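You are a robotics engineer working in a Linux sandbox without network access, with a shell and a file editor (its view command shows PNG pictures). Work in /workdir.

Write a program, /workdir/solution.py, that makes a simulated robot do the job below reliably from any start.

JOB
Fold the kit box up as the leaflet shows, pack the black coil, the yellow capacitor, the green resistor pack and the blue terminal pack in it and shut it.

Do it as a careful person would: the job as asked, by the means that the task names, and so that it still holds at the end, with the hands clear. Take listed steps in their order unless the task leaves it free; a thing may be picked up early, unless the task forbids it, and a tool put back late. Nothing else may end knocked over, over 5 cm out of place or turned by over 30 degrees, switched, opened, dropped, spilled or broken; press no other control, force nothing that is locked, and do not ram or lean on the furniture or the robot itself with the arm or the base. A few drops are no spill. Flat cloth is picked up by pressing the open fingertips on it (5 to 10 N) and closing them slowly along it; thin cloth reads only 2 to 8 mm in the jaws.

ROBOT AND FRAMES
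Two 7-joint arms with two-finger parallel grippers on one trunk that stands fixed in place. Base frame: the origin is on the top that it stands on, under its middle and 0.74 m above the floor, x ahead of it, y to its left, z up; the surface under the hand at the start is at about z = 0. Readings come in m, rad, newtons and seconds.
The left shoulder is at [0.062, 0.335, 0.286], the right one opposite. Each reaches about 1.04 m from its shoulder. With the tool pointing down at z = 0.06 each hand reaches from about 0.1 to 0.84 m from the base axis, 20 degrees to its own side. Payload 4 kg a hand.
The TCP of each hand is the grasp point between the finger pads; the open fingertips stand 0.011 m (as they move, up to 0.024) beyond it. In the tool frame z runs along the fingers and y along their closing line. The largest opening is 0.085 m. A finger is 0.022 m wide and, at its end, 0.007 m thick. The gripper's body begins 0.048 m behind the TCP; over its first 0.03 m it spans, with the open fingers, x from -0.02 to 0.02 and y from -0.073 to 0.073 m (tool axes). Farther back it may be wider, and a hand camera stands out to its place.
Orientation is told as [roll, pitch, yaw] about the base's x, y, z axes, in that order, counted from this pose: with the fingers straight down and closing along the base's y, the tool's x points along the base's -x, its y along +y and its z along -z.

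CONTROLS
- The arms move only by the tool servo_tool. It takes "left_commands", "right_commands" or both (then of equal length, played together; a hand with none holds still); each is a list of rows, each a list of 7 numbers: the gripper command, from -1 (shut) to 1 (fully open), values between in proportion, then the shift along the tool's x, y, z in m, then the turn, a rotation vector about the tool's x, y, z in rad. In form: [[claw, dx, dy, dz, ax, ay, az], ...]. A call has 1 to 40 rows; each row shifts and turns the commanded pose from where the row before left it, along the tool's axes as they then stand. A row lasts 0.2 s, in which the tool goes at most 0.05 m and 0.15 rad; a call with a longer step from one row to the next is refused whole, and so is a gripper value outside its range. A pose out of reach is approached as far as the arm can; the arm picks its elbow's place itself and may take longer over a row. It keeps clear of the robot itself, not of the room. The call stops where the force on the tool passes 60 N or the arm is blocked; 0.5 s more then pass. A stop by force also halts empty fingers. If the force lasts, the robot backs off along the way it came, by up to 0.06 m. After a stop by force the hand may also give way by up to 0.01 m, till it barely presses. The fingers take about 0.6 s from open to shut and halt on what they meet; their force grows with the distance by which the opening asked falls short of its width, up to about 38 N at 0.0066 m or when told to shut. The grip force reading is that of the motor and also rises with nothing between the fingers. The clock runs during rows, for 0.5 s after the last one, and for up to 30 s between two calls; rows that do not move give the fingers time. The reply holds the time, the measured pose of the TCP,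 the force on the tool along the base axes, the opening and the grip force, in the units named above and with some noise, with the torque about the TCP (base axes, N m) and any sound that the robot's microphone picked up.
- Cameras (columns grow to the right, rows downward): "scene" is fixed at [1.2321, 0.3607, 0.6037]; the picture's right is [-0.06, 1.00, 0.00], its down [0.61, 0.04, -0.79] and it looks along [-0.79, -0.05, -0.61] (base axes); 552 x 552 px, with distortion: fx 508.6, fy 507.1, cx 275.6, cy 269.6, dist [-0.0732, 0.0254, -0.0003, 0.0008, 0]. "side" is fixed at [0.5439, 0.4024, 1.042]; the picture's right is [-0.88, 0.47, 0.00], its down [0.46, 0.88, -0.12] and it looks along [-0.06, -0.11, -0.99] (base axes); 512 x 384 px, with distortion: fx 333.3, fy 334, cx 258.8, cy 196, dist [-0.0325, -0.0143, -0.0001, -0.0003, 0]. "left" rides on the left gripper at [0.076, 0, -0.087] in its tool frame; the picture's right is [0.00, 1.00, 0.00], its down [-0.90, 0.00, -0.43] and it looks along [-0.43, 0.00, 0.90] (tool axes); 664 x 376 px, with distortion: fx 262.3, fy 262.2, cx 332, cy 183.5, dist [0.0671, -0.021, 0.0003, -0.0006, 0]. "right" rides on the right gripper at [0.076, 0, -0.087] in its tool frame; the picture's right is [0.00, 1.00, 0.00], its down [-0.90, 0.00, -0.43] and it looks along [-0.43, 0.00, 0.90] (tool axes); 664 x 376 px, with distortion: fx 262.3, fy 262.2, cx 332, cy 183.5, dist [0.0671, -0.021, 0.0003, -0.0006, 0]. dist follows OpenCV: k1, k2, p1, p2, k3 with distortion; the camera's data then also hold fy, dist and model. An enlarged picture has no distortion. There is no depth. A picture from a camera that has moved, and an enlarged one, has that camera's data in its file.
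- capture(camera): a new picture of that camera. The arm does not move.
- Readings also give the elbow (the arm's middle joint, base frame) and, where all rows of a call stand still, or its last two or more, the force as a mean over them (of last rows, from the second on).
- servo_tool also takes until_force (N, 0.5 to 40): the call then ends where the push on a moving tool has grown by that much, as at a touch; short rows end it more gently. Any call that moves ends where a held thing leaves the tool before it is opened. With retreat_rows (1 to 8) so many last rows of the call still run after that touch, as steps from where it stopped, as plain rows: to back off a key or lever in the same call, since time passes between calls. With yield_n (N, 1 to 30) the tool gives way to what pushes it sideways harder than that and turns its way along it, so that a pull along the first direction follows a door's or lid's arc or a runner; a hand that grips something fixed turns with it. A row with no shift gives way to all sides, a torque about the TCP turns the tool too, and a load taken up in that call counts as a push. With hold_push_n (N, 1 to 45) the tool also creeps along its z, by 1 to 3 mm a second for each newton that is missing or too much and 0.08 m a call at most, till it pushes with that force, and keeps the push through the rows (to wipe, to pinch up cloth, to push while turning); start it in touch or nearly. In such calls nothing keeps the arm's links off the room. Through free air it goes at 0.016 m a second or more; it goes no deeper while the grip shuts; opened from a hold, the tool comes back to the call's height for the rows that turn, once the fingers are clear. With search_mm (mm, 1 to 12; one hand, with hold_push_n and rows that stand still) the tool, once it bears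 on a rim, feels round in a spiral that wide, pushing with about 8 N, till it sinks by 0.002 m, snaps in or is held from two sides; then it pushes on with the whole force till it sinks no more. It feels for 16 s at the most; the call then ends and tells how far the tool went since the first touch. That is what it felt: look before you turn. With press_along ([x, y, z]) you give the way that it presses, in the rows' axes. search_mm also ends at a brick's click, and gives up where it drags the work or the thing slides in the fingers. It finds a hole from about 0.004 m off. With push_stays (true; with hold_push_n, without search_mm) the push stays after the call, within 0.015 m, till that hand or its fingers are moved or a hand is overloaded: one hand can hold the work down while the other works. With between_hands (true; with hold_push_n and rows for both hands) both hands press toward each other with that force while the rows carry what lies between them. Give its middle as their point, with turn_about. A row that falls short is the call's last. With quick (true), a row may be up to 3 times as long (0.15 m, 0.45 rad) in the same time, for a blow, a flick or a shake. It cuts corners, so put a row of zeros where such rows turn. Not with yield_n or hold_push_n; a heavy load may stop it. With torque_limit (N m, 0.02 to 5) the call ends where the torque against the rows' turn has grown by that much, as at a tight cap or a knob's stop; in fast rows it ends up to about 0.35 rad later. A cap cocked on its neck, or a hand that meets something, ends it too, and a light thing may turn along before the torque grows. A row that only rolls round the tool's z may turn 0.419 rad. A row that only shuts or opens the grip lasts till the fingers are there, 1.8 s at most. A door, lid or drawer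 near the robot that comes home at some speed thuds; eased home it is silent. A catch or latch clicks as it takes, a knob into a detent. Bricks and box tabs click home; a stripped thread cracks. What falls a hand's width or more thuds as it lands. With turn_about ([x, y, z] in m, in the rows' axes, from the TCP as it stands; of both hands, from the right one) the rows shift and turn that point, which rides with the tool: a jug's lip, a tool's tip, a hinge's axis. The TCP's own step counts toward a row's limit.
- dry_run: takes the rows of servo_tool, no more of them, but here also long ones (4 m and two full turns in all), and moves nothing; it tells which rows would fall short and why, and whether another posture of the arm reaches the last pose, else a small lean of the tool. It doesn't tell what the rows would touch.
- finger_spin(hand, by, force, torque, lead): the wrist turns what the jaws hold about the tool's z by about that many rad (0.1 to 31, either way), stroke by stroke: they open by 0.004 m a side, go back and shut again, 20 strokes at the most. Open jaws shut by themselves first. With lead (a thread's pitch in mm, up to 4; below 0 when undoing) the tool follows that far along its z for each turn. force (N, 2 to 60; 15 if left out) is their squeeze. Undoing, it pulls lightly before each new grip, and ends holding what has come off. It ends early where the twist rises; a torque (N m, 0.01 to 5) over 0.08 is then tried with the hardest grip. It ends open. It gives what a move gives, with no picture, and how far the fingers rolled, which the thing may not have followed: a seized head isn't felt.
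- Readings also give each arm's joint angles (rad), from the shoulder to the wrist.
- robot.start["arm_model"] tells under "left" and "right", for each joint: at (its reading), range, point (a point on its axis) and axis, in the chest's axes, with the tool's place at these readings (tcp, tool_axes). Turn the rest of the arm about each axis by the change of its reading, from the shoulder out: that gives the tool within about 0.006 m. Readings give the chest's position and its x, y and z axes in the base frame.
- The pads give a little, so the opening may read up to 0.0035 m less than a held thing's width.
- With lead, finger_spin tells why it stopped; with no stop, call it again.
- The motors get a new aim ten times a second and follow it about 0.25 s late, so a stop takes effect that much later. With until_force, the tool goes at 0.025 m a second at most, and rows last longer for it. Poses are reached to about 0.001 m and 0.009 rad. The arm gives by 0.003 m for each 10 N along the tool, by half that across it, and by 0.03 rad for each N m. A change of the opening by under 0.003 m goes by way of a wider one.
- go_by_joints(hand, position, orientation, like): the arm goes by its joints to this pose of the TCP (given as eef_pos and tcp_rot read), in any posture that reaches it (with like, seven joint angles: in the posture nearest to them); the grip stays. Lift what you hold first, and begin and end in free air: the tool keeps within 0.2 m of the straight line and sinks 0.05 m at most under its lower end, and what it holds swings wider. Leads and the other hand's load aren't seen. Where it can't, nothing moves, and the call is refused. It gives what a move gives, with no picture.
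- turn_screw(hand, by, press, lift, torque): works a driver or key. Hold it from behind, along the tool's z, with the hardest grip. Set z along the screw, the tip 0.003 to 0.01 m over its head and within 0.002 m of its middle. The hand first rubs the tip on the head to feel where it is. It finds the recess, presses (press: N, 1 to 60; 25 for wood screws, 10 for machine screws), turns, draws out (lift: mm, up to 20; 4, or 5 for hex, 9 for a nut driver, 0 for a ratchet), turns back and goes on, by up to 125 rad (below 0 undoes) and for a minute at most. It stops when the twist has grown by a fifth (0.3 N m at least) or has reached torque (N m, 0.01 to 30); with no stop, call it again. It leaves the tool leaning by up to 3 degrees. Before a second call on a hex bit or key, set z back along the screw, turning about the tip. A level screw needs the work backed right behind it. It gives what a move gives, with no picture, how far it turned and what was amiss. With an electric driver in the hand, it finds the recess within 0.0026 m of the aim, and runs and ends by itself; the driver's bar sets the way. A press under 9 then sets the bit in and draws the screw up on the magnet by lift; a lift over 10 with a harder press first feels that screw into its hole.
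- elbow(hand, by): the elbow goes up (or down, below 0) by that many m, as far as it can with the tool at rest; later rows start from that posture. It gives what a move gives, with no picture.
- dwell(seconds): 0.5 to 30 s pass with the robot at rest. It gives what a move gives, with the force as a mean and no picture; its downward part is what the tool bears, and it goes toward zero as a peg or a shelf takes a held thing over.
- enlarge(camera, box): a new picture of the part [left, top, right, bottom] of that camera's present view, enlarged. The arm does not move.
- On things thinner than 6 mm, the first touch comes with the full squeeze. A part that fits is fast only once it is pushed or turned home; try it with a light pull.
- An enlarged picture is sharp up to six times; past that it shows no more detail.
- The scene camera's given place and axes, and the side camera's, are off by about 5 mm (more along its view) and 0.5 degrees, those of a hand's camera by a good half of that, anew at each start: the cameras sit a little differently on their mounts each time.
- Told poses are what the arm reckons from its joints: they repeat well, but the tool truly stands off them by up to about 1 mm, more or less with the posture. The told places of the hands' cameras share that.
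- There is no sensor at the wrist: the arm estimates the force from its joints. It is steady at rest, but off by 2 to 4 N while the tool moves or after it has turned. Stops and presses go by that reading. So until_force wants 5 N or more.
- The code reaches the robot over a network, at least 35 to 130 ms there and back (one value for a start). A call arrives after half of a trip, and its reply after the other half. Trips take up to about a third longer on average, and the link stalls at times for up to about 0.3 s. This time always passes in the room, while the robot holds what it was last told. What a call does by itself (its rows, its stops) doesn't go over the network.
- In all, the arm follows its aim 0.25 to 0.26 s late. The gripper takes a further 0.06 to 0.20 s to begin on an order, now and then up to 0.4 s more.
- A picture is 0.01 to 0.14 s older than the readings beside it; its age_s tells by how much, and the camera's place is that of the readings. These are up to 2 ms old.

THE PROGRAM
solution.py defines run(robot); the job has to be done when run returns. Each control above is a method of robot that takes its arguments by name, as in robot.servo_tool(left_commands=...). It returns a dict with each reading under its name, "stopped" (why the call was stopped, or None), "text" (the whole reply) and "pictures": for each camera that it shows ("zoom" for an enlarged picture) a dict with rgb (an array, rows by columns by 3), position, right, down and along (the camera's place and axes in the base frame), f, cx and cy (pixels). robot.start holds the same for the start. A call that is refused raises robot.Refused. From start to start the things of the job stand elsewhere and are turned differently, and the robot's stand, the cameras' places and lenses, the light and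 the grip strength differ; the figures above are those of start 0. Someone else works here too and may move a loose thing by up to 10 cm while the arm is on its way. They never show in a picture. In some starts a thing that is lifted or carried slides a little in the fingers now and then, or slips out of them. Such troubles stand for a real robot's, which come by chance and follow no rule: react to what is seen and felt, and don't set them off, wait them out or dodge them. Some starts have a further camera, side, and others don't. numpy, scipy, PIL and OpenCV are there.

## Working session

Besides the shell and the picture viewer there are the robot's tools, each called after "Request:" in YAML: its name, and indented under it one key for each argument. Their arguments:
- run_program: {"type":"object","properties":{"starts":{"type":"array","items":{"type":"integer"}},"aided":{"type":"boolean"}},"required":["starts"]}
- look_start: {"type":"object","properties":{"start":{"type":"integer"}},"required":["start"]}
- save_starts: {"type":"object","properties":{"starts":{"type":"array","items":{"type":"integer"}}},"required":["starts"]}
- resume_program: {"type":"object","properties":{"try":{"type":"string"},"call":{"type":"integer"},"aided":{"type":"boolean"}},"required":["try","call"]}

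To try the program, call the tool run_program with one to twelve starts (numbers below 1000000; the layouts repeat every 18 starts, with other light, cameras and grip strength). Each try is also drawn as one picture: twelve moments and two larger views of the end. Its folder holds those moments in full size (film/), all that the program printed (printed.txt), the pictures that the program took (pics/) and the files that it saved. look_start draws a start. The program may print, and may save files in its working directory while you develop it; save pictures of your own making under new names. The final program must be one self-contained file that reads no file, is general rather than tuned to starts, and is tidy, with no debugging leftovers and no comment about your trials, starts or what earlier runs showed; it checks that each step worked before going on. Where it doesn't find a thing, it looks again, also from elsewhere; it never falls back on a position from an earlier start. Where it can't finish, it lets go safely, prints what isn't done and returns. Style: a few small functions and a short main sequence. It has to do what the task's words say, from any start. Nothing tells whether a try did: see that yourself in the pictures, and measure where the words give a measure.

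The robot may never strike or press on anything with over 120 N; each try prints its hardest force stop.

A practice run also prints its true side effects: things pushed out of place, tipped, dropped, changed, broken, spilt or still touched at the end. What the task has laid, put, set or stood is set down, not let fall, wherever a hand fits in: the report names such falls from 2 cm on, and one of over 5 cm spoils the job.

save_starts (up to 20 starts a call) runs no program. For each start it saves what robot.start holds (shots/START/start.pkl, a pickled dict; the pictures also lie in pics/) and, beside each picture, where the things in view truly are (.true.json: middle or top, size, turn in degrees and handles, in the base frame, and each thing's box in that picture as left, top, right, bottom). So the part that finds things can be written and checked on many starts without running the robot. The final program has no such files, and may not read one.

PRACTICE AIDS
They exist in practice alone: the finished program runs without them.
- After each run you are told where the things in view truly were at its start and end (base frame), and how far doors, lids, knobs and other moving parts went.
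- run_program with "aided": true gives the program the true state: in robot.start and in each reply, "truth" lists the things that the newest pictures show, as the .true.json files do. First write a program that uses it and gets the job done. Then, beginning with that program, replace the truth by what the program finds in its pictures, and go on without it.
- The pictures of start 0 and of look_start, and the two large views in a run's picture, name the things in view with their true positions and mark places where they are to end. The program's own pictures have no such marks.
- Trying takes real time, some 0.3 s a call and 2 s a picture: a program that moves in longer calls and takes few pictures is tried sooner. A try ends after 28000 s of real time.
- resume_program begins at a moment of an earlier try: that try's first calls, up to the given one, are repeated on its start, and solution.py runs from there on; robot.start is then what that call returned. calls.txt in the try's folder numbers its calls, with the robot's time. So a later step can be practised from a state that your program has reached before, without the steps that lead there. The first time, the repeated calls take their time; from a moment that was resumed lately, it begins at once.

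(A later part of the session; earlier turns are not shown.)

Request:
run_program:
  starts: [360,362,363,365,367,368,369,370,371,372,373,376]

```text
start 360: the program ran to its end; ended at 500 s after 306 calls; force stops 0; side effects: none; picture: runs/059_start360/film.png
truly, at the start (base frame, m): kit box middle [0.441, 0.256, 0.002], turned 79.0 degrees; black coil middle [0.754, 0.173, 0.011], turned 13.0 degrees; kit box inside top [0.439, 0.256, 0.003], turned 79.0 degrees; yellow capacitor middle [0.563, 0.056, 0.011], turned 18.0 degrees; green resistor pack middle [0.832, 0.217, 0.009], turned -118.0 degrees; blue terminal pack middle [0.732, 0.311, 0.011], turned -125.0 degrees; leaflet middle [0.285, -0.081, 0.133], turned 171.0 degrees; kit box right side middle [0.461, 0.366, 0.002], turned to -0.0 degrees (shut 90.0, open 0.0); kit box right back ear middle [0.346, 0.387, 0.002], turned to 0.0 degrees (shut 90.0, open 0.0); kit box back wall middle [0.325, 0.277, 0.002], turned to -0.0 degrees (shut 90.0, open 0.0); kit box left front ear middle [0.536, 0.124, 0.002], turned to -0.0 degrees (shut 90.0, open 0.0); kit box right front ear middle [0.577, 0.344, 0.002], turned to -0.0 degrees (shut 90.0, open 0.0); kit box left side middle [0.42, 0.146, 0.002], turned to 0.0 degrees (shut 90.0, open 0.0); kit box front wall middle [0.556, 0.234, 0.002], turned to -0.0 degrees (shut 90.0, open 0.0); kit box right lid wing middle [0.231, 0.399, 0.002], turned to 0.0 degrees (shut 90.0, open 0.0); kit box wall top middle [0.584, 0.229, 0.002], turned to -0.0 degrees (shut 90.0, open 0.0)
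truly, at the end (base frame, m): kit box middle [0.478, 0.205, 0.002], turned 87.0 degrees; black coil middle [0.44, 0.244, 0.014], turned -19.0 degrees; kit box inside top [0.476, 0.205, 0.003], turned 87.0 degrees; yellow capacitor middle [0.515, 0.161, 0.014], turned -48.0 degrees; green resistor pack middle [0.442, 0.175, 0.012], turned -48.0 degrees; blue terminal pack middle [0.513, 0.239, 0.014], turned -138.0 degrees; kit box right lid wing middle [0.478, 0.288, 0.032], turned to 87.9 degrees (shut 90.0, open 0.0); kit box left lid wing middle [0.47, 0.123, 0.032], turned to 87.8 degrees (shut 90.0, open 0.0); kit box right side middle [0.482, 0.292, 0.027], turned to 89.3 degrees (shut 90.0, open 0.0); kit box left side middle [0.473, 0.118, 0.027], turned to 89.3 degrees (shut 90.0, open 0.0); kit box lid middle [0.471, 0.205, 0.052], turned to 92.4 degrees (shut 90.0, open 0.0); kit box right back ear middle [0.392, 0.268, 0.027], turned to 89.9 degrees (shut 90.0, open 0.0); kit box left back ear middle [0.386, 0.151, 0.027], turned to 89.9 degrees (shut 90.0, open 0.0); kit box right front ear middle [0.569, 0.258, 0.027], turned to 89.6 degrees (shut 90.0, open 0.0); kit box wall top middle [0.566, 0.2, 0.053], turned to 81.0 degrees (shut 90.0, open 0.0); kit box left front ear middle [0.563, 0.143, 0.027], turned to 89.6 degrees (shut 90.0, open 0.0)
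truly, parts that move: kit box right side turns from 90 (shut) to 0 (open) degrees: -0 at the start, -0 to 90.3 on the way, 89.3 at the end; kit box right back ear turns from 90 (shut) to 0 (open) degrees: 0 at the start, -10.4 to 90.1 on the way, 89.9 at the end; kit box back wall turns from 90 (shut) to 0 (open) degrees: -0 at the start, -6.7 to 89.1 on the way, 88 at the end; kit box left front ear turns from 90 (shut) to 0 (open) degrees: -0 at the start, -10.4 to 108.4 on the way, 89.6 at the end; kit box right front ear turns from 90 (shut) to 0 (open) degrees: -0 at the start, -10.4 to 112.8 on the way, 89.6 at the end; kit box left side turns from 90 (shut) to 0 (open) degrees: 0 at the start, -0.1 to 90.2 on the way, 89.3 at the end; kit box front wall turns from 90 (shut) to 0 (open) degrees: -0 at the start, -0 to 91.2 on the way, 89.5 at the end; kit box right lid wing turns from 90 (shut) to 0 (open) degrees: 0 at the start, -0.7 to 115.9 on the way, 87.9 at the end
pack was broken off: the blue terminal pack slipped out

start 362: the program ran to its end; ended at 503 s after 292 calls; force stops 0; side effects: none; picture: runs/059_start362/film.png
truly, at the start (base frame, m): kit box middle [0.536, 0.144, 0.002], turned 69.0 degrees; black coil middle [0.73, 0.288, 0.011], turned -51.0 degrees; kit box inside top [0.535, 0.144, 0.003], turned 69.0 degrees; yellow capacitor middle [0.875, 0.283, 0.011], turned -164.0 degrees; green resistor pack middle [0.86, 0.196, 0.009], turned 43.0 degrees; blue terminal pack middle [0.75, -0.039, 0.011], turned -109.0 degrees; leaflet middle [0.354, -0.155, 0.133], turned 161.0 degrees; kit box left side middle [0.497, 0.039, 0.002], turned to 0.0 degrees (shut 90.0, open 0.0); kit box left back ear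 middle [0.388, 0.08, 0.002], turned to 0.0 degrees (shut 90.0, open 0.0); kit box left front ear middle [0.607, -0.003, 0.002], turned to -0.0 degrees (shut 90.0, open 0.0); kit box right back ear middle [0.467, 0.29, 0.002], turned to 0.0 degrees (shut 90.0, open 0.0); kit box right lid wing middle [0.355, 0.321, 0.002], turned to 0.0 degrees (shut 90.0, open 0.0); kit box back wall middle [0.427, 0.185, 0.002], turned to -0.0 degrees (shut 90.0, open 0.0); kit box front wall middle [0.646, 0.102, 0.002], turned to -0.0 degrees (shut 90.0, open 0.0); kit box left lid wing middle [0.283, 0.131, 0.002], turned to 0.0 degrees (shut 90.0, open 0.0); kit box right side middle [0.576, 0.249, 0.002], turned to 0.0 degrees (shut 90.0, open 0.0)
truly, at the end (base frame, m): kit box middle [0.457, 0.165, 0.002], turned 87.0 degrees; black coil middle [0.418, 0.207, 0.014], turned -92.0 degrees; kit box inside top [0.455, 0.165, 0.003], turned 87.0 degrees; yellow capacitor middle [0.493, 0.122, 0.014], turned 132.0 degrees; green resistor pack middle [0.419, 0.134, 0.012], turned 42.0 degrees; blue terminal pack middle [0.491, 0.198, 0.014], turned -48.0 degrees; kit box right lid wing middle [0.458, 0.248, 0.032], turned to 87.8 degrees (shut 90.0, open 0.0); kit box left lid wing middle [0.449, 0.083, 0.032], turned to 87.8 degrees (shut 90.0, open 0.0); kit box right side middle [0.461, 0.252, 0.027], turned to 89.2 degrees (shut 90.0, open 0.0); kit box left side middle [0.452, 0.078, 0.027], turned to 89.2 degrees (shut 90.0, open 0.0); kit box lid middle [0.45, 0.165, 0.052], turned to 92.1 degrees (shut 90.0, open 0.0); kit box left back ear middle [0.365, 0.112, 0.027], turned to 90.1 degrees (shut 90.0, open 0.0); kit box right back ear middle [0.372, 0.228, 0.027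], turned to 90.1 degrees (shut 90.0, open 0.0); kit box right front ear middle [0.548, 0.218, 0.027], turned to 89.6 degrees (shut 90.0, open 0.0); kit box left front ear middle [0.542, 0.103, 0.027], turned to 89.6 degrees (shut 90.0, open 0.0); kit box wall top middle [0.545, 0.16, 0.053], turned to 81.5 degrees (shut 90.0, open 0.0)
truly, parts that move: kit box left side turns from 90 (shut) to 0 (open) degrees: 0 at the start, 0 to 90.3 on the way, 89.2 at the end; kit box left back ear turns from 90 (shut) to 0 (open) degrees: 0 at the start, -11.7 to 90.1 on the way, 90.1 at the end; kit box left front ear turns from 90 (shut) to 0 (open) degrees: -0 at the start, -11.8 to 109.8 on the way, 89.6 at the end; kit box right back ear turns from 90 (shut) to 0 (open) degrees: 0 at the start, -11.9 to 90.1 on the way, 90.1 at the end; kit box right lid wing turns from 90 (shut) to 0 (open) degrees: 0 at the start, -0.2 to 118 on the way, 87.8 at the end; kit box back wall turns from 90 (shut) to 0 (open) degrees: -0 at the start, -7.8 to 90.5 on the way, 87.9 at the end; kit box front wall turns from 90 (shut) to 0 (open) degrees: -0 at the start, -0 to 91.2 on the way, 89.5 at the end; kit box left lid wing turns from 90 (shut) to 0 (open) degrees: 0 at the start, 0 to 111.1 on the way, 87.8 at the end

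start 363: the program ran to its end; ended at 443 s after 250 calls; force stops 0; side effects: none; picture: runs/059_start363/film.png
truly, at the start (base frame, m): kit box middle [0.424, 0.256, 0.002], turned 94.0 degrees; black coil middle [0.76, 0.326, 0.011], turned 74.0 degrees; kit box inside top [0.423, 0.256, 0.003], turned 94.0 degrees; yellow capacitor middle [0.835, 0.236, 0.011], turned 94.0 degrees; green resistor pack middle [0.581, 0.018, 0.009], turned 162.0 degrees; blue terminal pack middle [0.763, 0.163, 0.011], turned 13.0 degrees; kit box right front ear middle [0.533, 0.376, 0.002], turned to -0.0 degrees (shut 90.0, open 0.0); leaflet middle [0.372, -0.173, 0.133], turned -164.0 degrees; kit box right side middle [0.416, 0.368, 0.002], turned to 0.0 degrees (shut 90.0, open 0.0); kit box front wall middle [0.541, 0.265, 0.002], turned to -0.0 degrees (shut 90.0, open 0.0); kit box wall top middle [0.57, 0.267, 0.002], turned to -0.0 degrees (shut 90.0, open 0.0); kit box inner wall middle [0.598, 0.269, 0.002], turned to 0.0 degrees (shut 90.0, open 0.0); kit box right back ear middle [0.299, 0.359, 0.002], turned to 0.0 degrees (shut 90.0, open 0.0); kit box left side middle [0.433, 0.144, 0.002], turned to 0.0 degrees (shut 90.0, open 0.0); kit box back wall middle [0.307, 0.247, 0.002], turned to -0.0 degrees (shut 90.0, open 0.0); kit box left front ear middle [0.55, 0.153, 0.002], turned to -0.0 degrees (shut 90.0, open 0.0)
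truly, at the end (base frame, m): kit box middle [0.466, 0.213, 0.002], turned 90.0 degrees; black coil middle [0.425, 0.252, 0.014], turned 31.0 degrees; kit box inside top [0.464, 0.213, 0.003], turned 90.0 degrees; yellow capacitor middle [0.506, 0.173, 0.014], turned 44.0 degrees; green resistor pack middle [0.431, 0.177, 0.012], turned -135.0 degrees; blue terminal pack middle [0.499, 0.248, 0.014], turned 45.0 degrees; kit box right lid wing middle [0.462, 0.295, 0.033], turned to 87.8 degrees (shut 90.0, open 0.0); kit box left lid wing middle [0.463, 0.13, 0.033], turned to 87.8 degrees (shut 90.0, open 0.0); kit box right side middle [0.465, 0.299, 0.027], turned to 89.2 degrees (shut 90.0, open 0.0); kit box left side middle [0.466, 0.126, 0.027], turned to 89.2 degrees (shut 90.0, open 0.0); kit box lid middle [0.459, 0.213, 0.053], turned to 92.2 degrees (shut 90.0, open 0.0); kit box right front ear middle [0.554, 0.271, 0.027], turned to 89.6 degrees (shut 90.0, open 0.0); kit box right back ear middle [0.377, 0.27, 0.027], turned to 89.9 degrees (shut 90.0, open 0.0); kit box left back ear middle [0.378, 0.154, 0.027], turned to 89.9 degrees (shut 90.0, open 0.0); kit box wall top middle [0.554, 0.213, 0.053], turned to 83.0 degrees (shut 90.0, open 0.0); kit box left front ear middle [0.555, 0.156, 0.027], turned to 89.6 degrees (shut 90.0, open 0.0)
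truly, parts that move: kit box right front ear turns from 90 (shut) to 0 (open) degrees: -0 at the start, -10.2 to 112.6 on the way, 89.6 at the end; kit box right side turns from 90 (shut) to 0 (open) degrees: 0 at the start, 0 to 90.5 on the way, 89.2 at the end; kit box front wall turns from 90 (shut) to 0 (open) degrees: -0 at the start, -0 to 91.2 on the way, 89.5 at the end; kit box wall top turns from 90 (shut) to 0 (open) degrees: -0 at the start, -0 to 97 on the way, 83 at the end; kit box inner wall turns from 90 (shut) to 0 (open) degrees: 0 at the start, 0 to 107.5 on the way, 96.2 at the end; kit box right back ear turns from 90 (shut) to 0 (open) degrees: 0 at the start, -10.2 to 90 on the way, 89.9 at the end; kit box left side turns from 90 (shut) to 0 (open) degrees: 0 at the start, 0 to 90.4 on the way, 89.2 at the end; kit box back wall turns from 90 (shut) to 0 (open) degrees: -0 at the start, -7.5 to 90.5 on the way, 87.7 at the end
crease_lid was broken off: stopped in row 7 (right hand): the arm was blocked (upper arm on something outside); the commanded pose is now the measured one

start 365: the program ran to its end; ended at 490 s after 299 calls; force stops 0; side effects: none; picture: runs/059_start365/film.png
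truly, at the start (base frame, m): kit box middle [0.507, 0.277, 0.002], turned 87.0 degrees; black coil middle [0.75, 0.239, 0.011], turned -98.0 degrees; kit box inside top [0.505, 0.277, 0.003], turned 87.0 degrees; yellow capacitor middle [0.824, 0.111, 0.011], turned 104.0 degrees; green resistor pack middle [0.676, 0.087, 0.009], turned 18.0 degrees; blue terminal pack middle [0.706, -0.032, 0.011], turned -65.0 degrees; leaflet middle [0.362, -0.141, 0.133], turned 162.0 degrees; kit box back wall middle [0.39, 0.283, 0.002], turned to -0.0 degrees (shut 90.0, open 0.0); kit box right side middle [0.513, 0.389, 0.002], turned to -0.0 degrees (shut 90.0, open 0.0); kit box right back ear middle [0.397, 0.395, 0.002], turned to 0.0 degrees (shut 90.0, open 0.0); kit box left side middle [0.501, 0.165, 0.002], turned to 0.0 degrees (shut 90.0, open 0.0); kit box left back ear middle [0.384, 0.171, 0.002], turned to 0.0 degrees (shut 90.0, open 0.0); kit box front wall middle [0.624, 0.27, 0.002], turned to -0.0 degrees (shut 90.0, open 0.0); kit box lid middle [0.278, 0.29, 0.002], turned to 0.0 degrees (shut 90.0, open 0.0); kit box right front ear middle [0.631, 0.382, 0.002], turned to -0.0 degrees (shut 90.0, open 0.0); kit box right lid wing middle [0.281, 0.392, 0.002], turned to 0.0 degrees (shut 90.0, open 0.0)
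truly, at the end (base frame, m): kit box middle [0.463, 0.182, 0.002], turned 87.0 degrees; black coil middle [0.428, 0.223, 0.014], turned -126.0 degrees; yellow capacitor middle [0.503, 0.14, 0.014], turned 132.0 degrees; green resistor pack middle [0.427, 0.151, 0.012], turned 41.0 degrees; blue terminal pack middle [0.503, 0.217, 0.014], turned 42.0 degrees; kit box right lid wing middle [0.464, 0.265, 0.033], turned to 87.8 degrees (shut 90.0, open 0.0); kit box left lid wing middle [0.455, 0.099, 0.033], turned to 87.8 degrees (shut 90.0, open 0.0); kit box right side middle [0.468, 0.269, 0.027], turned to 89.2 degrees (shut 90.0, open 0.0); kit box left side middle [0.458, 0.095, 0.027], turned to 89.2 degrees (shut 90.0, open 0.0); kit box lid middle [0.456, 0.182, 0.053], turned to 92.2 degrees (shut 90.0, open 0.0); kit box left back ear middle [0.372, 0.129, 0.027], turned to 89.8 degrees (shut 90.0, open 0.0); kit box right back ear middle [0.378, 0.245, 0.027], turned to 89.8 degrees (shut 90.0, open 0.0); kit box right front ear middle [0.555, 0.234, 0.027], turned to 89.6 degrees (shut 90.0, open 0.0); kit box left front ear middle [0.548, 0.119, 0.027], turned to 89.6 degrees (shut 90.0, open 0.0); kit box wall top middle [0.551, 0.177, 0.053], turned to 81.7 degrees (shut 90.0, open 0.0); kit box lid flap middle [0.543, 0.177, 0.032], turned to 87.5 degrees (shut 90.0, open 0.0)
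truly, parts that move: kit box back wall turns from 90 (shut) to 0 (open) degrees: -0 at the start, -7.1 to 90.5 on the way, 87.6 at the end; kit box right side turns from 90 (shut) to 0 (open) degrees: -0 at the start, -0 to 90.9 on the way, 89.2 at the end; kit box right back ear turns from 90 (shut) to 0 (open) degrees: 0 at the start, -10.4 to 90.2 on the way, 89.8 at the end; kit box left side turns from 90 (shut) to 0 (open) degrees: 0 at the start, 0 to 90.5 on the way, 89.2 at the end; kit box left back ear turns from 90 (shut) to 0 (open) degrees: 0 at the start, -11.3 to 90 on the way, 89.8 at the end; kit box front wall turns from 90 (shut) to 0 (open) degrees: -0 at the start, -0 to 91.1 on the way, 89.5 at the end; kit box lid turns from 90 (shut) to 0 (open) degrees: 0 at the start, -0.1 to 92.2 on the way, 92.2 at the end; kit box right front ear turns from 90 (shut) to 0 (open) degrees: -0 at the start, -10.4 to 114 on the way, 89.6 at the end

start 367: the program ran to its end; ended at 474 s after 281 calls; force stops 0; side effects: none; picture: runs/059_start367/film.png
truly, at the start (base frame, m): kit box middle [0.452, 0.237, 0.002], turned 89.0 degrees; black coil middle [0.83, 0.121, 0.011], turned 162.0 degrees; kit box inside top [0.45, 0.237, 0.003], turned 89.0 degrees; yellow capacitor middle [0.731, 0.347, 0.011], turned -172.0 degrees; green resistor pack middle [0.74, 0.248, 0.009], turned 57.0 degrees; blue terminal pack middle [0.712, 0.123, 0.011], turned -46.0 degrees; leaflet middle [0.478, -0.181, 0.133], turned -177.0 degrees; kit box left side middle [0.45, 0.125, 0.002], turned to 0.0 degrees (shut 90.0, open 0.0); kit box right front ear middle [0.57, 0.348, 0.002], turned to -0.0 degrees (shut 90.0, open 0.0);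 kit box right side middle [0.453, 0.349, 0.002], turned to 0.0 degrees (shut 90.0, open 0.0); kit box left front ear middle [0.568, 0.124, 0.002], turned to -0.0 degrees (shut 90.0, open 0.0); kit box left back ear middle [0.333, 0.127, 0.002], turned to 0.0 degrees (shut 90.0, open 0.0); kit box front wall middle [0.569, 0.236, 0.002], turned to -0.0 degrees (shut 90.0, open 0.0); kit box wall top middle [0.598, 0.235, 0.002], turned to -0.0 degrees (shut 90.0, open 0.0); kit box right back ear middle [0.336, 0.351, 0.002], turned to 0.0 degrees (shut 90.0, open 0.0); kit box inner wall middle [0.626, 0.235, 0.002], turned to 0.0 degrees (shut 90.0, open 0.0)
truly, at the end (base frame, m): kit box middle [0.455, 0.172, 0.002], turned 86.0 degrees; black coil middle [0.42, 0.216, 0.014], turned 131.0 degrees; kit box inside top [0.453, 0.172, 0.003], turned 86.0 degrees; yellow capacitor middle [0.493, 0.13, 0.014], turned 131.0 degrees; green resistor pack middle [0.418, 0.141, 0.012], turned 41.0 degrees; blue terminal pack middle [0.493, 0.204, 0.014], turned 41.0 degrees; kit box right lid wing middle [0.46, 0.255, 0.032], turned to 87.8 degrees (shut 90.0, open 0.0); kit box left lid wing middle [0.447, 0.09, 0.032], turned to 87.8 degrees (shut 90.0, open 0.0); kit box right side middle [0.461, 0.259, 0.027], turned to 89.2 degrees (shut 90.0, open 0.0); kit box left side middle [0.448, 0.086, 0.027], turned to 89.2 degrees (shut 90.0, open 0.0); kit box lid middle [0.45, 0.173, 0.052], turned to 90.0 degrees (shut 90.0, open 0.0); kit box right back ear middle [0.371, 0.237, 0.027], turned to 89.8 degrees (shut 90.0, open 0.0); kit box left back ear middle [0.362, 0.121, 0.027], turned to 89.8 degrees (shut 90.0, open 0.0); kit box right front ear middle [0.547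, 0.223, 0.027], turned to 89.6 degrees (shut 90.0, open 0.0); kit box left front ear middle [0.538, 0.108, 0.027], turned to 89.6 degrees (shut 90.0, open 0.0); kit box wall top middle [0.543, 0.165, 0.053], turned to 81.7 degrees (shut 90.0, open 0.0)
truly, parts that move: kit box left side turns from 90 (shut) to 0 (open) degrees: 0 at the start, 0 to 90.4 on the way, 89.2 at the end; kit box right front ear turns from 90 (shut) to 0 (open) degrees: -0 at the start, -11.4 to 113.8 on the way, 89.6 at the end; kit box right side turns from 90 (shut) to 0 (open) degrees: 0 at the start, 0 to 90.2 on the way, 89.2 at the end; kit box left front ear turns from 90 (shut) to 0 (open) degrees: -0 at the start, -10.8 to 105.7 on the way, 89.6 at the end; kit box left back ear turns from 90 (shut) to 0 (open) degrees: 0 at the start, -10.8 to 90 on the way, 89.8 at the end; kit box front wall turns from 90 (shut) to 0 (open) degrees: -0 at the start, -0 to 91.1 on the way, 89.5 at the end; kit box wall top turns from 90 (shut) to 0 (open) degrees: -0 at the start, -0 to 97.1 on the way, 81.7 at the end; kit box right back ear turns from 90 (shut) to 0 (open) degrees: 0 at the start, -11.3 to 90.1 on the way, 89.8 at the end

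start 368: the program ran to its end; ended at 454 s after 261 calls; force stops 0; side effects: none; picture: runs/059_start368/film.png
truly, at the start (base frame, m): kit box middle [0.416, 0.11, 0.002], turned 95.0 degrees; black coil middle [0.761, 0.21, 0.011], turned -153.0 degrees; kit box inside top [0.414, 0.11, 0.003], turned 95.0 degrees; yellow capacitor middle [0.644, 0.302, 0.011], turned 7.0 degrees; green resistor pack middle [0.899, 0.128, 0.009], turned 92.0 degrees; blue terminal pack middle [0.77, 0.08, 0.011], turned 93.0 degrees; leaflet middle [0.444, -0.209, 0.133], turned 170.0 degrees; kit box left front ear middle [0.542, 0.008, 0.002], turned to -0.0 degrees (shut 90.0, open 0.0); kit box left side middle [0.425, -0.002, 0.002], turned to 0.0 degrees (shut 90.0, open 0.0); kit box front wall middle [0.533, 0.12, 0.002], turned to -0.0 degrees (shut 90.0, open 0.0); kit box wall top middle [0.561, 0.122, 0.002], turned to -0.0 degrees (shut 90.0, open 0.0); kit box inner wall middle [0.59, 0.124, 0.002], turned to 0.0 degrees (shut 90.0, open 0.0); kit box left back ear middle [0.309, -0.012, 0.002], turned to 0.0 degrees (shut 90.0, open 0.0); kit box right front ear middle [0.524, 0.231, 0.002], turned to -0.0 degrees (shut 90.0, open 0.0); kit box right side middle [0.406, 0.222, 0.002], turned to 0.0 degrees (shut 90.0, open 0.0); kit box back wall middle [0.299, 0.1, 0.002], turned to -0.0 degrees (shut 90.0, open 0.0)
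truly, at the end (base frame, m): kit box middle [0.452, 0.16, 0.002], turned 90.0 degrees; black coil middle [0.413, 0.198, 0.014], turned 165.0 degrees; kit box inside top [0.45, 0.16, 0.003], turned 90.0 degrees; yellow capacitor middle [0.493, 0.118, 0.014], turned -44.0 degrees; green resistor pack middle [0.42, 0.129, 0.012], turned -135.0 degrees; blue terminal pack middle [0.488, 0.197, 0.014], turned 136.0 degrees; kit box right lid wing middle [0.448, 0.243, 0.032], turned to 87.8 degrees (shut 90.0, open 0.0); kit box left lid wing middle [0.449, 0.077, 0.032], turned to 87.8 degrees (shut 90.0, open 0.0); kit box right side middle [0.452, 0.247, 0.027], turned to 89.2 degrees (shut 90.0, open 0.0); kit box left side middle [0.453, 0.073, 0.027], turned to 89.2 degrees (shut 90.0, open 0.0); kit box lid middle [0.445, 0.16, 0.052], turned to 92.2 degrees (shut 90.0, open 0.0); kit box right back ear middle [0.364, 0.218, 0.027], turned to 90.0 degrees (shut 90.0, open 0.0); kit box left back ear middle [0.364, 0.101, 0.027], turned to 90.0 degrees (shut 90.0, open 0.0); kit box right front ear middle [0.54, 0.218, 0.027], turned to 89.6 degrees (shut 90.0, open 0.0); kit box left front ear middle [0.541, 0.103, 0.027], turned to 89.6 degrees (shut 90.0, open 0.0); kit box wall top middle [0.541, 0.161, 0.053], turned to 81.6 degrees (shut 90.0, open 0.0)
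truly, parts that move: kit box left front ear turns from 90 (shut) to 0 (open) degrees: -0 at the start, -10.7 to 107.6 on the way, 89.6 at the end; kit box left side turns from 90 (shut) to 0 (open) degrees: 0 at the start, 0 to 90.3 on the way, 89.2 at the end; kit box front wall turns from 90 (shut) to 0 (open) degrees: -0 at the start, -0 to 91.2 on the way, 89.5 at the end; kit box wall top turns from 90 (shut) to 0 (open) degrees: -0 at the start, -0 to 96.7 on the way, 81.6 at the end; kit box inner wall turns from 90 (shut) to 0 (open) degrees: 0 at the start, 0 to 108.5 on the way, 97.5 at the end; kit box left back ear turns from 90 (shut) to 0 (open) degrees: 0 at the start, -10.7 to 90 on the way, 90 at the end; kit box right front ear turns from 90 (shut) to 0 (open) degrees: -0 at the start, -10.8 to 112.4 on the way, 89.6 at the end; kit box right side turns from 90 (shut) to 0 (open) degrees: 0 at the start, 0 to 90.7 on the way, 89.2 at the end

start 369: the program ran to its end; ended at 539 s after 341 calls; force stops 0; side effects: none; picture: runs/059_start369/film.png
truly, at the start (base frame, m): kit box middle [0.309, 0.172, 0.002], turned 78.0 degrees; black coil middle [0.683, 0.205, 0.011], turned 141.0 degrees; kit box inside top [0.307, 0.172, 0.003], turned 78.0 degrees; yellow capacitor middle [0.596, 0.213, 0.011], turned 49.0 degrees; green resistor pack middle [0.788, 0.245, 0.009], turned 19.0 degrees; blue terminal pack middle [0.797, 0.158, 0.011], turned 137.0 degrees; leaflet middle [0.403, -0.103, 0.133], turned 179.0 degrees; kit box left front ear middle [0.401, 0.038, 0.002], turned to -0.0 degrees (shut 90.0, open 0.0); kit box left side middle [0.286, 0.062, 0.002], turned to 0.0 degrees (shut 90.0, open 0.0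); kit box front wall middle [0.424, 0.147, 0.002], turned to -0.0 degrees (shut 90.0, open 0.0); kit box wall top middle [0.452, 0.141, 0.002], turned to -0.0 degrees (shut 90.0, open 0.0); kit box inner wall middle [0.48, 0.135, 0.002], turned to 0.0 degrees (shut 90.0, open 0.0); kit box right side middle [0.332, 0.281, 0.002], turned to 0.0 degrees (shut 90.0, open 0.0); kit box right front ear middle [0.447, 0.257, 0.002], turned to -0.0 degrees (shut 90.0, open 0.0); kit box left back ear middle [0.172, 0.086, 0.002], turned to 0.0 degrees (shut 90.0, open 0.0); kit box right back ear middle [0.218, 0.305, 0.002], turned to 0.0 degrees (shut 90.0, open 0.0)
truly, at the end (base frame, m): kit box middle [0.454, 0.21, 0.002], turned 91.0 degrees; black coil middle [0.415, 0.247, 0.014], turned 107.0 degrees; yellow capacitor middle [0.495, 0.172, 0.014], turned -43.0 degrees; green resistor pack middle [0.422, 0.177, 0.012], turned 46.0 degrees; blue terminal pack middle [0.489, 0.248, 0.014], turned -134.0 degrees; kit box right lid wing middle [0.449, 0.293, 0.033], turned to 87.8 degrees (shut 90.0, open 0.0); kit box left lid wing middle [0.453, 0.128, 0.033], turned to 87.8 degrees (shut 90.0, open 0.0); kit box right side middle [0.452, 0.297, 0.027], turned to 89.2 degrees (shut 90.0, open 0.0); kit box left side middle [0.457, 0.124, 0.027], turned to 89.2 degrees (shut 90.0, open 0.0); kit box lid middle [0.448, 0.21, 0.053], turned to 92.0 degrees (shut 90.0, open 0.0); kit box right back ear middle [0.365, 0.266, 0.027], turned to 90.2 degrees (shut 90.0, open 0.0); kit box right front ear middle [0.541, 0.27, 0.027], turned to 89.6 degrees (shut 90.0, open 0.0); kit box left back ear middle [0.368, 0.15, 0.027], turned to 90.2 degrees (shut 90.0, open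 0.0); kit box wall top middle [0.543, 0.213, 0.053], turned to 81.9 degrees (shut 90.0, open 0.0); kit box left front ear middle [0.544, 0.155, 0.027], turned to 89.6 degrees (shut 90.0, open 0.0); leaflet middle [0.403, -0.103, 0.133], turned 179.0 degrees
truly, parts that move: kit box left front ear turns from 90 (shut) to 0 (open) degrees: -0 at the start, -10.6 to 106.7 on the way, 89.6 at the end; kit box left side turns from 90 (shut) to 0 (open) degrees: 0 at the start, 0 to 90.6 on the way, 89.2 at the end; kit box front wall turns from 90 (shut) to 0 (open) degrees: -0 at the start, -0 to 91.1 on the way, 89.5 at the end; kit box wall top turns from 90 (shut) to 0 (open) degrees: -0 at the start, -0 to 96.6 on the way, 81.9 at the end; kit box inner wall turns from 90 (shut) to 0 (open) degrees: 0 at the start, 0 to 108.2 on the way, 97.2 at the end; kit box right side turns from 90 (shut) to 0 (open) degrees: 0 at the start, 0 to 90.4 on the way, 89.2 at the end; kit box right front ear turns from 90 (shut) to 0 (open) degrees: -0 at the start, -11 to 111.6 on the way, 89.6 at the end; kit box left back ear turns from 90 (shut) to 0 (open) degrees: 0 at the start, -10.5 to 90.3 on the way, 90.2 at the end
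put_aside was broken off: the black coil slipped out
pack was broken off: the black coil slipped out
pack was broken off: the black coil slipped out

start 370: the program ran to its end; ended at 533 s after 311 calls; force stops 0; side effects: none; picture: runs/059_start370/film.png
truly, at the start (base frame, m): kit box middle [0.361, 0.112, 0.002], turned -72.0 degrees; black coil middle [0.572, 0.338, 0.011], turned 161.0 degrees; kit box inside top [0.362, 0.112, 0.003], turned -72.0 degrees; yellow capacitor middle [0.795, 0.232, 0.011], turned -164.0 degrees; green resistor pack middle [0.812, 0.023, 0.009], turned 164.0 degrees; blue terminal pack middle [0.712, 0.323, 0.011], turned 0.0 degrees; kit box right side middle [0.395, 0.005, 0.002], turned to 0.0 degrees (shut 90.0, open 0.0); leaflet middle [0.419, -0.223, 0.133], turned 173.0 degrees; kit box right front ear middle [0.284, -0.031, 0.002], turned to -0.0 degrees (shut 90.0, open 0.0); kit box right back ear middle [0.506, 0.042, 0.002], turned to 0.0 degrees (shut 90.0, open 0.0); kit box front wall middle [0.249, 0.075, 0.002], turned to -0.0 degrees (shut 90.0, open 0.0); kit box wall top middle [0.222, 0.066, 0.002], turned to -0.0 degrees (shut 90.0, open 0.0); kit box back wall middle [0.472, 0.148, 0.002], turned to -0.0 degrees (shut 90.0, open 0.0); kit box inner wall middle [0.195, 0.058, 0.002], turned to 0.0 degrees (shut 90.0, open 0.0); kit box left side middle [0.326, 0.218, 0.002], turned to 0.0 degrees (shut 90.0, open 0.0); kit box left front ear middle [0.214, 0.182, 0.002], turned to -0.0 degrees (shut 90.0, open 0.0)
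truly, at the end (base frame, m): kit box middle [0.464, 0.169, 0.002], turned 85.0 degrees; black coil middle [0.426, 0.212, 0.014], turned 131.0 degrees; kit box inside top [0.463, 0.169, 0.003], turned 85.0 degrees; yellow capacitor middle [0.499, 0.126, 0.014], turned 130.0 degrees; green resistor pack middle [0.426, 0.139, 0.012], turned -140.0 degrees; blue terminal pack middle [0.499, 0.2, 0.014], turned 40.0 degrees; kit box right lid wing middle [0.468, 0.252, 0.033], turned to 87.8 degrees (shut 90.0, open 0.0); kit box left lid wing middle [0.454, 0.087, 0.033], turned to 87.8 degrees (shut 90.0, open 0.0); kit box right side middle [0.472, 0.255, 0.027], turned to 89.2 degrees (shut 90.0, open 0.0); kit box left side middle [0.457, 0.082, 0.027], turned to 89.2 degrees (shut 90.0, open 0.0); kit box lid middle [0.457, 0.169, 0.052], turned to 92.1 degrees (shut 90.0, open 0.0); kit box right back ear middle [0.381, 0.234, 0.027], turned to 90.1 degrees (shut 90.0, open 0.0); kit box left back ear middle [0.371, 0.118, 0.027], turned to 90.1 degrees (shut 90.0, open 0.0); kit box right front ear middle [0.557, 0.219, 0.027], turned to 89.6 degrees (shut 90.0, open 0.0); kit box wall top middle [0.552, 0.161, 0.053], turned to 82.1 degrees (shut 90.0, open 0.0); kit box left front ear middle [0.547, 0.104, 0.027], turned to 89.6 degrees (shut 90.0, open 0.0)
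truly, parts that move: kit box right side turns from 90 (shut) to 0 (open) degrees: 0 at the start, -0.1 to 90.6 on the way, 89.2 at the end; kit box right front ear turns from 90 (shut) to 0 (open) degrees: -0 at the start, -11.4 to 110.6 on the way, 89.6 at the end; kit box right back ear turns from 90 (shut) to 0 (open) degrees: 0 at the start, -11.4 to 90.1 on the way, 90.1 at the end; kit box front wall turns from 90 (shut) to 0 (open) degrees: -0 at the start, -0 to 91.2 on the way, 89.5 at the end; kit box wall top turns from 90 (shut) to 0 (open) degrees: -0 at the start, -0 to 96.9 on the way, 82.1 at the end; kit box back wall turns from 90 (shut) to 0 (open) degrees: -0 at the start, -7.5 to 89.2 on the way, 87.9 at the end; kit box inner wall turns from 90 (shut) to 0 (open) degrees: 0 at the start, 0 to 108.3 on the way, 97.1 at the end; kit box left side turns from 90 (shut) to 0 (open) degrees: 0 at the start, -0.2 to 90.4 on the way, 89.2 at the end

start 371: the program ran to its end; ended at 426 s after 249 calls; force stops 0; side effects: none; picture: runs/059_start371/film.png
truly, at the start (base frame, m): kit box middle [0.401, 0.199, 0.002], turned 111.0 degrees; black coil middle [0.717, 0.117, 0.011], turned 64.0 degrees; kit box inside top [0.399, 0.199, 0.003], turned 111.0 degrees; yellow capacitor middle [0.731, 0.205, 0.011], turned 20.0 degrees; green resistor pack middle [0.837, 0.072, 0.009], turned 6.0 degrees; blue terminal pack middle [0.708, 0.296, 0.011], turned -154.0 degrees; leaflet middle [0.481, -0.17, 0.133], turned -167.0 degrees; kit box left side middle [0.44, 0.094, 0.002], turned to 0.0 degrees (shut 90.0, open 0.0); kit box right front ear middle [0.471, 0.346, 0.002], turned to -0.0 degrees (shut 90.0, open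 0.0); kit box left back ear middle [0.331, 0.053, 0.002], turned to 0.0 degrees (shut 90.0, open 0.0); kit box inner wall middle [0.564, 0.261, 0.002], turned to 0.0 degrees (shut 90.0, open 0.0); kit box left front ear middle [0.55, 0.136, 0.002], turned to -0.0 degrees (shut 90.0, open 0.0); kit box wall top middle [0.538, 0.251, 0.002], turned to -0.0 degrees (shut 90.0, open 0.0); kit box front wall middle [0.511, 0.241, 0.002], turned to -0.0 degrees (shut 90.0, open 0.0); kit box right side middle [0.361, 0.304, 0.002], turned to 0.0 degrees (shut 90.0, open 0.0); kit box left lid wing middle [0.219, 0.022, 0.002], turned to 0.0 degrees (shut 90.0, open 0.0)
truly, at the end (base frame, m): kit box middle [0.456, 0.189, 0.002], turned 90.0 degrees; black coil middle [0.418, 0.229, 0.014], turned 47.0 degrees; kit box inside top [0.454, 0.189, 0.003], turned 90.0 degrees; yellow capacitor middle [0.499, 0.149, 0.014], turned -45.0 degrees; green resistor pack middle [0.423, 0.156, 0.012], turned 45.0 degrees; blue terminal pack middle [0.493, 0.225, 0.014], turned -135.0 degrees; kit box right lid wing middle [0.453, 0.272, 0.032], turned to 87.8 degrees (shut 90.0, open 0.0); kit box left lid wing middle [0.453, 0.106, 0.032], turned to 87.8 degrees (shut 90.0, open 0.0); kit box right side middle [0.456, 0.276, 0.027], turned to 89.2 degrees (shut 90.0, open 0.0); kit box left side middle [0.456, 0.102, 0.027], turned to 89.2 degrees (shut 90.0, open 0.0); kit box lid middle [0.45, 0.189, 0.052], turned to 91.5 degrees (shut 90.0, open 0.0); kit box right back ear middle [0.368, 0.248, 0.027], turned to 89.9 degrees (shut 90.0, open 0.0); kit box right front ear middle [0.545, 0.247, 0.027], turned to 89.6 degrees (shut 90.0, open 0.0); kit box left back ear middle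 [0.368, 0.131, 0.027], turned to 89.9 degrees (shut 90.0, open 0.0); kit box left front ear middle [0.544, 0.131, 0.027], turned to 89.6 degrees (shut 90.0, open 0.0); kit box wall top middle [0.545, 0.189, 0.053], turned to 81.8 degrees (shut 90.0, open 0.0)
truly, parts that move: kit box left side turns from 90 (shut) to 0 (open) degrees: 0 at the start, 0 to 90 on the way, 89.2 at the end; kit box right front ear turns from 90 (shut) to 0 (open) degrees: -0 at the start, -11.6 to 109.3 on the way, 89.6 at the end; kit box left back ear turns from 90 (shut) to 0 (open) degrees: 0 at the start, -11.1 to 90 on the way, 89.9 at the end; kit box inner wall turns from 90 (shut) to 0 (open) degrees: 0 at the start, 0 to 109.8 on the way, 97.3 at the end; kit box left front ear turns from 90 (shut) to 0 (open) degrees: -0 at the start, -11.1 to 107.5 on the way, 89.6 at the end; kit box wall top turns from 90 (shut) to 0 (open) degrees: -0 at the start, -0 to 96.7 on the way, 81.8 at the end; kit box front wall turns from 90 (shut) to 0 (open) degrees: -0 at the start, -0 to 91.2 on the way, 89.5 at the end; kit box right side turns from 90 (shut) to 0 (open) degrees: 0 at the start, 0 to 90.1 on the way, 89.2 at the end

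start 372: the program ran to its end; ended at 478 s after 280 calls; force stops 0; side effects: none; picture: runs/059_start372/film.png
truly, at the start (base frame, m): kit box middle [0.454, 0.191, 0.002], turned 99.0 degrees; black coil middle [0.88, 0.17, 0.011], turned -13.0 degrees; kit box inside top [0.452, 0.19, 0.003], turned 99.0 degrees; yellow capacitor middle [0.726, 0.343, 0.011], turned -178.0 degrees; green resistor pack middle [0.817, 0.308, 0.009], turned -8.0 degrees; blue terminal pack middle [0.723, 0.031, 0.011], turned 65.0 degrees; leaflet middle [0.438, -0.114, 0.133], turned 176.0 degrees; kit box right front ear middle [0.554, 0.319, 0.002], turned to -0.0 degrees (shut 90.0, open 0.0); kit box left back ear middle [0.355, 0.062, 0.002], turned to 0.0 degrees (shut 90.0, open 0.0); kit box left side middle [0.471, 0.08, 0.002], turned to 0.0 degrees (shut 90.0, open 0.0); kit box left lid wing middle [0.239, 0.055, 0.002], turned to 0.0 degrees (shut 90.0, open 0.0); kit box right side middle [0.437, 0.302, 0.002], turned to 0.0 degrees (shut 90.0, open 0.0); kit box back wall middle [0.338, 0.173, 0.002], turned to -0.0 degrees (shut 90.0, open 0.0); kit box lid middle [0.227, 0.157, 0.002], turned to 0.0 degrees (shut 90.0, open 0.0); kit box left front ear middle [0.587, 0.097, 0.002], turned to -0.0 degrees (shut 90.0, open 0.0); kit box wall top middle [0.599, 0.212, 0.002], turned to -0.0 degrees (shut 90.0, open 0.0)
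truly, at the end (base frame, m): kit box middle [0.47, 0.188, 0.002], turned 90.0 degrees; black coil middle [0.429, 0.227, 0.014], turned -46.0 degrees; kit box inside top [0.468, 0.188, 0.003], turned 90.0 degrees; yellow capacitor middle [0.51, 0.146, 0.014], turned 135.0 degrees; green resistor pack middle [0.436, 0.155, 0.012], turned 45.0 degrees; blue terminal pack middle [0.504, 0.219, 0.014], turned 135.0 degrees; kit box right lid wing middle [0.467, 0.27, 0.032], turned to 87.8 degrees (shut 90.0, open 0.0); kit box left lid wing middle [0.466, 0.105, 0.032], turned to 87.8 degrees (shut 90.0, open 0.0); kit box right side middle [0.471, 0.275, 0.027], turned to 89.3 degrees (shut 90.0, open 0.0); kit box left side middle [0.469, 0.101, 0.027], turned to 89.3 degrees (shut 90.0, open 0.0); kit box lid middle [0.463, 0.188, 0.052], turned to 92.3 degrees (shut 90.0, open 0.0); kit box right back ear middle [0.382, 0.247, 0.027], turned to 89.7 degrees (shut 90.0, open 0.0); kit box left back ear middle [0.381, 0.13, 0.027], turned to 89.7 degrees (shut 90.0, open 0.0); leaflet middle [0.438, -0.114, 0.133], turned 176.0 degrees; kit box right front ear middle [0.559, 0.245, 0.027], turned to 89.6 degrees (shut 90.0, open 0.0); kit box wall top middle [0.559, 0.187, 0.053], turned to 81.5 degrees (shut 90.0, open 0.0)
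truly, parts that move: kit box right front ear turns from 90 (shut) to 0 (open) degrees: -0 at the start, -11.2 to 113.1 on the way, 89.6 at the end; kit box left back ear turns from 90 (shut) to 0 (open) degrees: 0 at the start, -9.8 to 89.9 on the way, 89.7 at the end; kit box left side turns from 90 (shut) to 0 (open) degrees: 0 at the start, 0 to 90.1 on the way, 89.3 at the end; kit box left lid wing turns from 90 (shut) to 0 (open) degrees: 0 at the start, 0 to 102.7 on the way, 87.8 at the end; kit box right side turns from 90 (shut) to 0 (open) degrees: 0 at the start, 0 to 90.1 on the way, 89.3 at the end; kit box back wall turns from 90 (shut) to 0 (open) degrees: -0 at the start, -6.7 to 90.4 on the way, 87.9 at the end; kit box lid turns from 90 (shut) to 0 (open) degrees: 0 at the start, -0.1 to 92.3 on the way, 92.3 at the end; kit box left front ear turns from 90 (shut) to 0 (open) degrees: -0 at the start, -9.8 to 110.1 on the way, 89.6 at the end
pack was broken off: the black coil slipped out

start 373: the program ran to its end; ended at 435 s after 249 calls; force stops 0; side effects: none; picture: runs/059_start373/film.png
truly, at the start (base frame, m): kit box middle [0.428, 0.177, 0.002], turned 86.0 degrees; black coil middle [0.666, 0.323, 0.011], turned -84.0 degrees; kit box inside top [0.426, 0.177, 0.003], turned 86.0 degrees; yellow capacitor middle [0.771, 0.206, 0.011], turned -178.0 degrees; green resistor pack middle [0.731, 0.107, 0.009], turned -41.0 degrees; blue terminal pack middle [0.886, 0.166, 0.011], turned 166.0 degrees; leaflet middle [0.405, -0.159, 0.133], turned 173.0 degrees; kit box right side middle [0.437, 0.289, 0.002], turned to 0.0 degrees (shut 90.0, open 0.0); kit box right front ear middle [0.554, 0.28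, 0.002], turned to -0.0 degrees (shut 90.0, open 0.0); kit box left side middle [0.419, 0.065, 0.002], turned to 0.0 degrees (shut 90.0, open 0.0); kit box right back ear middle [0.32, 0.298, 0.002], turned to 0.0 degrees (shut 90.0, open 0.0); kit box left back ear middle [0.303, 0.074, 0.002], turned to 0.0 degrees (shut 90.0, open 0.0); kit box left front ear middle [0.536, 0.056, 0.002], turned to -0.0 degrees (shut 90.0, open 0.0); kit box front wall middle [0.545, 0.168, 0.002], turned to -0.0 degrees (shut 90.0, open 0.0); kit box wall top middle [0.574, 0.166, 0.002], turned to -0.0 degrees (shut 90.0, open 0.0); kit box left lid wing middle [0.188, 0.093, 0.002], turned to 0.0 degrees (shut 90.0, open 0.0)
truly, at the end (base frame, m): kit box middle [0.467, 0.173, 0.002], turned 87.0 degrees; black coil middle [0.428, 0.214, 0.014], turned -138.0 degrees; kit box inside top [0.465, 0.173, 0.003], turned 87.0 degrees; yellow capacitor middle [0.504, 0.128, 0.014], turned 131.0 degrees; green resistor pack middle [0.43, 0.143, 0.012], turned 41.0 degrees; blue terminal pack middle [0.501, 0.206, 0.014], turned -139.0 degrees; kit box right lid wing middle [0.469, 0.256, 0.033], turned to 87.8 degrees (shut 90.0, open 0.0); kit box left lid wing middle [0.459, 0.09, 0.033], turned to 87.8 degrees (shut 90.0, open 0.0); kit box right side middle [0.472, 0.259, 0.027], turned to 89.2 degrees (shut 90.0, open 0.0); kit box left side middle [0.461, 0.086, 0.027], turned to 89.2 degrees (shut 90.0, open 0.0); kit box lid middle [0.46, 0.173, 0.053], turned to 91.7 degrees (shut 90.0, open 0.0); kit box right back ear middle [0.382, 0.236, 0.027], turned to 89.5 degrees (shut 90.0, open 0.0); kit box left back ear middle [0.375, 0.12, 0.027], turned to 89.5 degrees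 (shut 90.0, open 0.0); kit box right front ear middle [0.558, 0.225, 0.027], turned to 89.6 degrees (shut 90.0, open 0.0); kit box left front ear middle [0.551, 0.11, 0.027], turned to 89.6 degrees (shut 90.0, open 0.0); kit box wall top middle [0.555, 0.167, 0.053], turned to 81.6 degrees (shut 90.0, open 0.0)
truly, parts that move: kit box right side turns from 90 (shut) to 0 (open) degrees: 0 at the start, 0 to 90.5 on the way, 89.2 at the end; kit box right front ear turns from 90 (shut) to 0 (open) degrees: -0 at the start, -10.8 to 112 on the way, 89.6 at the end; kit box left side turns from 90 (shut) to 0 (open) degrees: 0 at the start, 0 to 90.2 on the way, 89.2 at the end; kit box right back ear turns from 90 (shut) to 0 (open) degrees: 0 at the start, -10.8 to 89.5 on the way, 89.5 at the end; kit box left back ear turns from 90 (shut) to 0 (open) degrees: 0 at the start, -10.8 to 89.5 on the way, 89.5 at the end; kit box left front ear turns from 90 (shut) to 0 (open) degrees: -0 at the start, -10.8 to 108.3 on the way, 89.6 at the end; kit box front wall turns from 90 (shut) to 0 (open) degrees: -0 at the start, -0 to 91.2 on the way, 89.5 at the end; kit box wall top turns from 90 (shut) to 0 (open) degrees: -0 at the start, -0 to 96.9 on the way, 81.6 at the end

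start 376: the program ran to its end; ended at 434 s after 250 calls; force stops 0; side effects: none; picture: runs/059_start376/film.png
truly, at the start (base frame, m): kit box middle [0.447, 0.194, 0.002], turned 76.0 degrees; black coil middle [0.731, 0.055, 0.011], turned 102.0 degrees; kit box inside top [0.446, 0.195, 0.003], turned 76.0 degrees; yellow capacitor middle [0.883, 0.121, 0.011], turned -98.0 degrees; green resistor pack middle [0.825, 0.307, 0.009], turned -178.0 degrees; blue terminal pack middle [0.794, 0.195, 0.011], turned 120.0 degrees; leaflet middle [0.445, -0.163, 0.133], turned 176.0 degrees; kit box right side middle [0.475, 0.303, 0.002], turned to 0.0 degrees (shut 90.0, open 0.0); kit box left front ear middle [0.534, 0.057, 0.002], turned to -0.0 degrees (shut 90.0, open 0.0); kit box right back ear middle [0.361, 0.331, 0.002], turned to 0.0 degrees (shut 90.0, open 0.0); kit box right front ear middle [0.588, 0.274, 0.002], turned to -0.0 degrees (shut 90.0, open 0.0); kit box back wall middle [0.333, 0.223, 0.002], turned to -0.0 degrees (shut 90.0, open 0.0); kit box left side middle [0.42, 0.085, 0.002], turned to 0.0 degrees (shut 90.0, open 0.0); kit box front wall middle [0.561, 0.166, 0.002], turned to -0.0 degrees (shut 90.0, open 0.0); kit box wall top middle [0.589, 0.159, 0.002], turned to -0.0 degrees (shut 90.0, open 0.0); kit box inner wall middle [0.617, 0.152, 0.002], turned to 0.0 degrees (shut 90.0, open 0.0)
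truly, at the end (base frame, m): kit box middle [0.45, 0.164, 0.002], turned 84.0 degrees; black coil middle [0.415, 0.206, 0.014], turned 67.0 degrees; kit box inside top [0.448, 0.164, 0.003], turned 84.0 degrees; yellow capacitor middle [0.487, 0.12, 0.014], turned -52.0 degrees; green resistor pack middle [0.413, 0.134, 0.012], turned -142.0 degrees; blue terminal pack middle [0.488, 0.194, 0.014], turned -142.0 degrees; kit box right lid wing middle [0.457, 0.247, 0.032], turned to 87.8 degrees (shut 90.0, open 0.0); kit box left lid wing middle [0.439, 0.082, 0.032], turned to 87.8 degrees (shut 90.0, open 0.0); kit box right side middle [0.46, 0.25, 0.027], turned to 89.2 degrees (shut 90.0, open 0.0); kit box left side middle [0.44, 0.078, 0.027], turned to 89.2 degrees (shut 90.0, open 0.0); kit box lid middle [0.445, 0.165, 0.052], turned to 90.6 degrees (shut 90.0, open 0.0); kit box left back ear middle [0.356, 0.116, 0.027], turned to 89.6 degrees (shut 90.0, open 0.0); kit box right front ear middle [0.544, 0.211, 0.027], turned to 89.6 degrees (shut 90.0, open 0.0); kit box left front ear middle [0.532, 0.097, 0.027], turned to 89.6 degrees (shut 90.0, open 0.0); kit box right back ear middle [0.369, 0.232, 0.027], turned to 89.6 degrees (shut 90.0, open 0.0); kit box wall top middle [0.538, 0.154, 0.053], turned to 81.6 degrees (shut 90.0, open 0.0)
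truly, parts that move: kit box right side turns from 90 (shut) to 0 (open) degrees: 0 at the start, 0 to 90.3 on the way, 89.2 at the end; kit box left front ear turns from 90 (shut) to 0 (open) degrees: -0 at the start, -11.3 to 109.4 on the way, 89.6 at the end; kit box right back ear turns from 90 (shut) to 0 (open) degrees: 0 at the start, -11 to 90.1 on the way, 89.6 at the end; kit box right front ear turns from 90 (shut) to 0 (open) degrees: -0 at the start, -11 to 114.9 on the way, 89.6 at the end; kit box back wall turns from 90 (shut) to 0 (open) degrees: -0 at the start, -6.2 to 90.5 on the way, 89.6 at the end; kit box left side turns from 90 (shut) to 0 (open) degrees: 0 at the start, 0 to 90.6 on the way, 89.2 at the end; kit box front wall turns from 90 (shut) to 0 (open) degrees: -0 at the start, -0 to 91.2 on the way, 89.5 at the end; kit box wall top turns from 90 (shut) to 0 (open) degrees: -0 at the start, -0 to 96.9 on the way, 81.6 at the end
```

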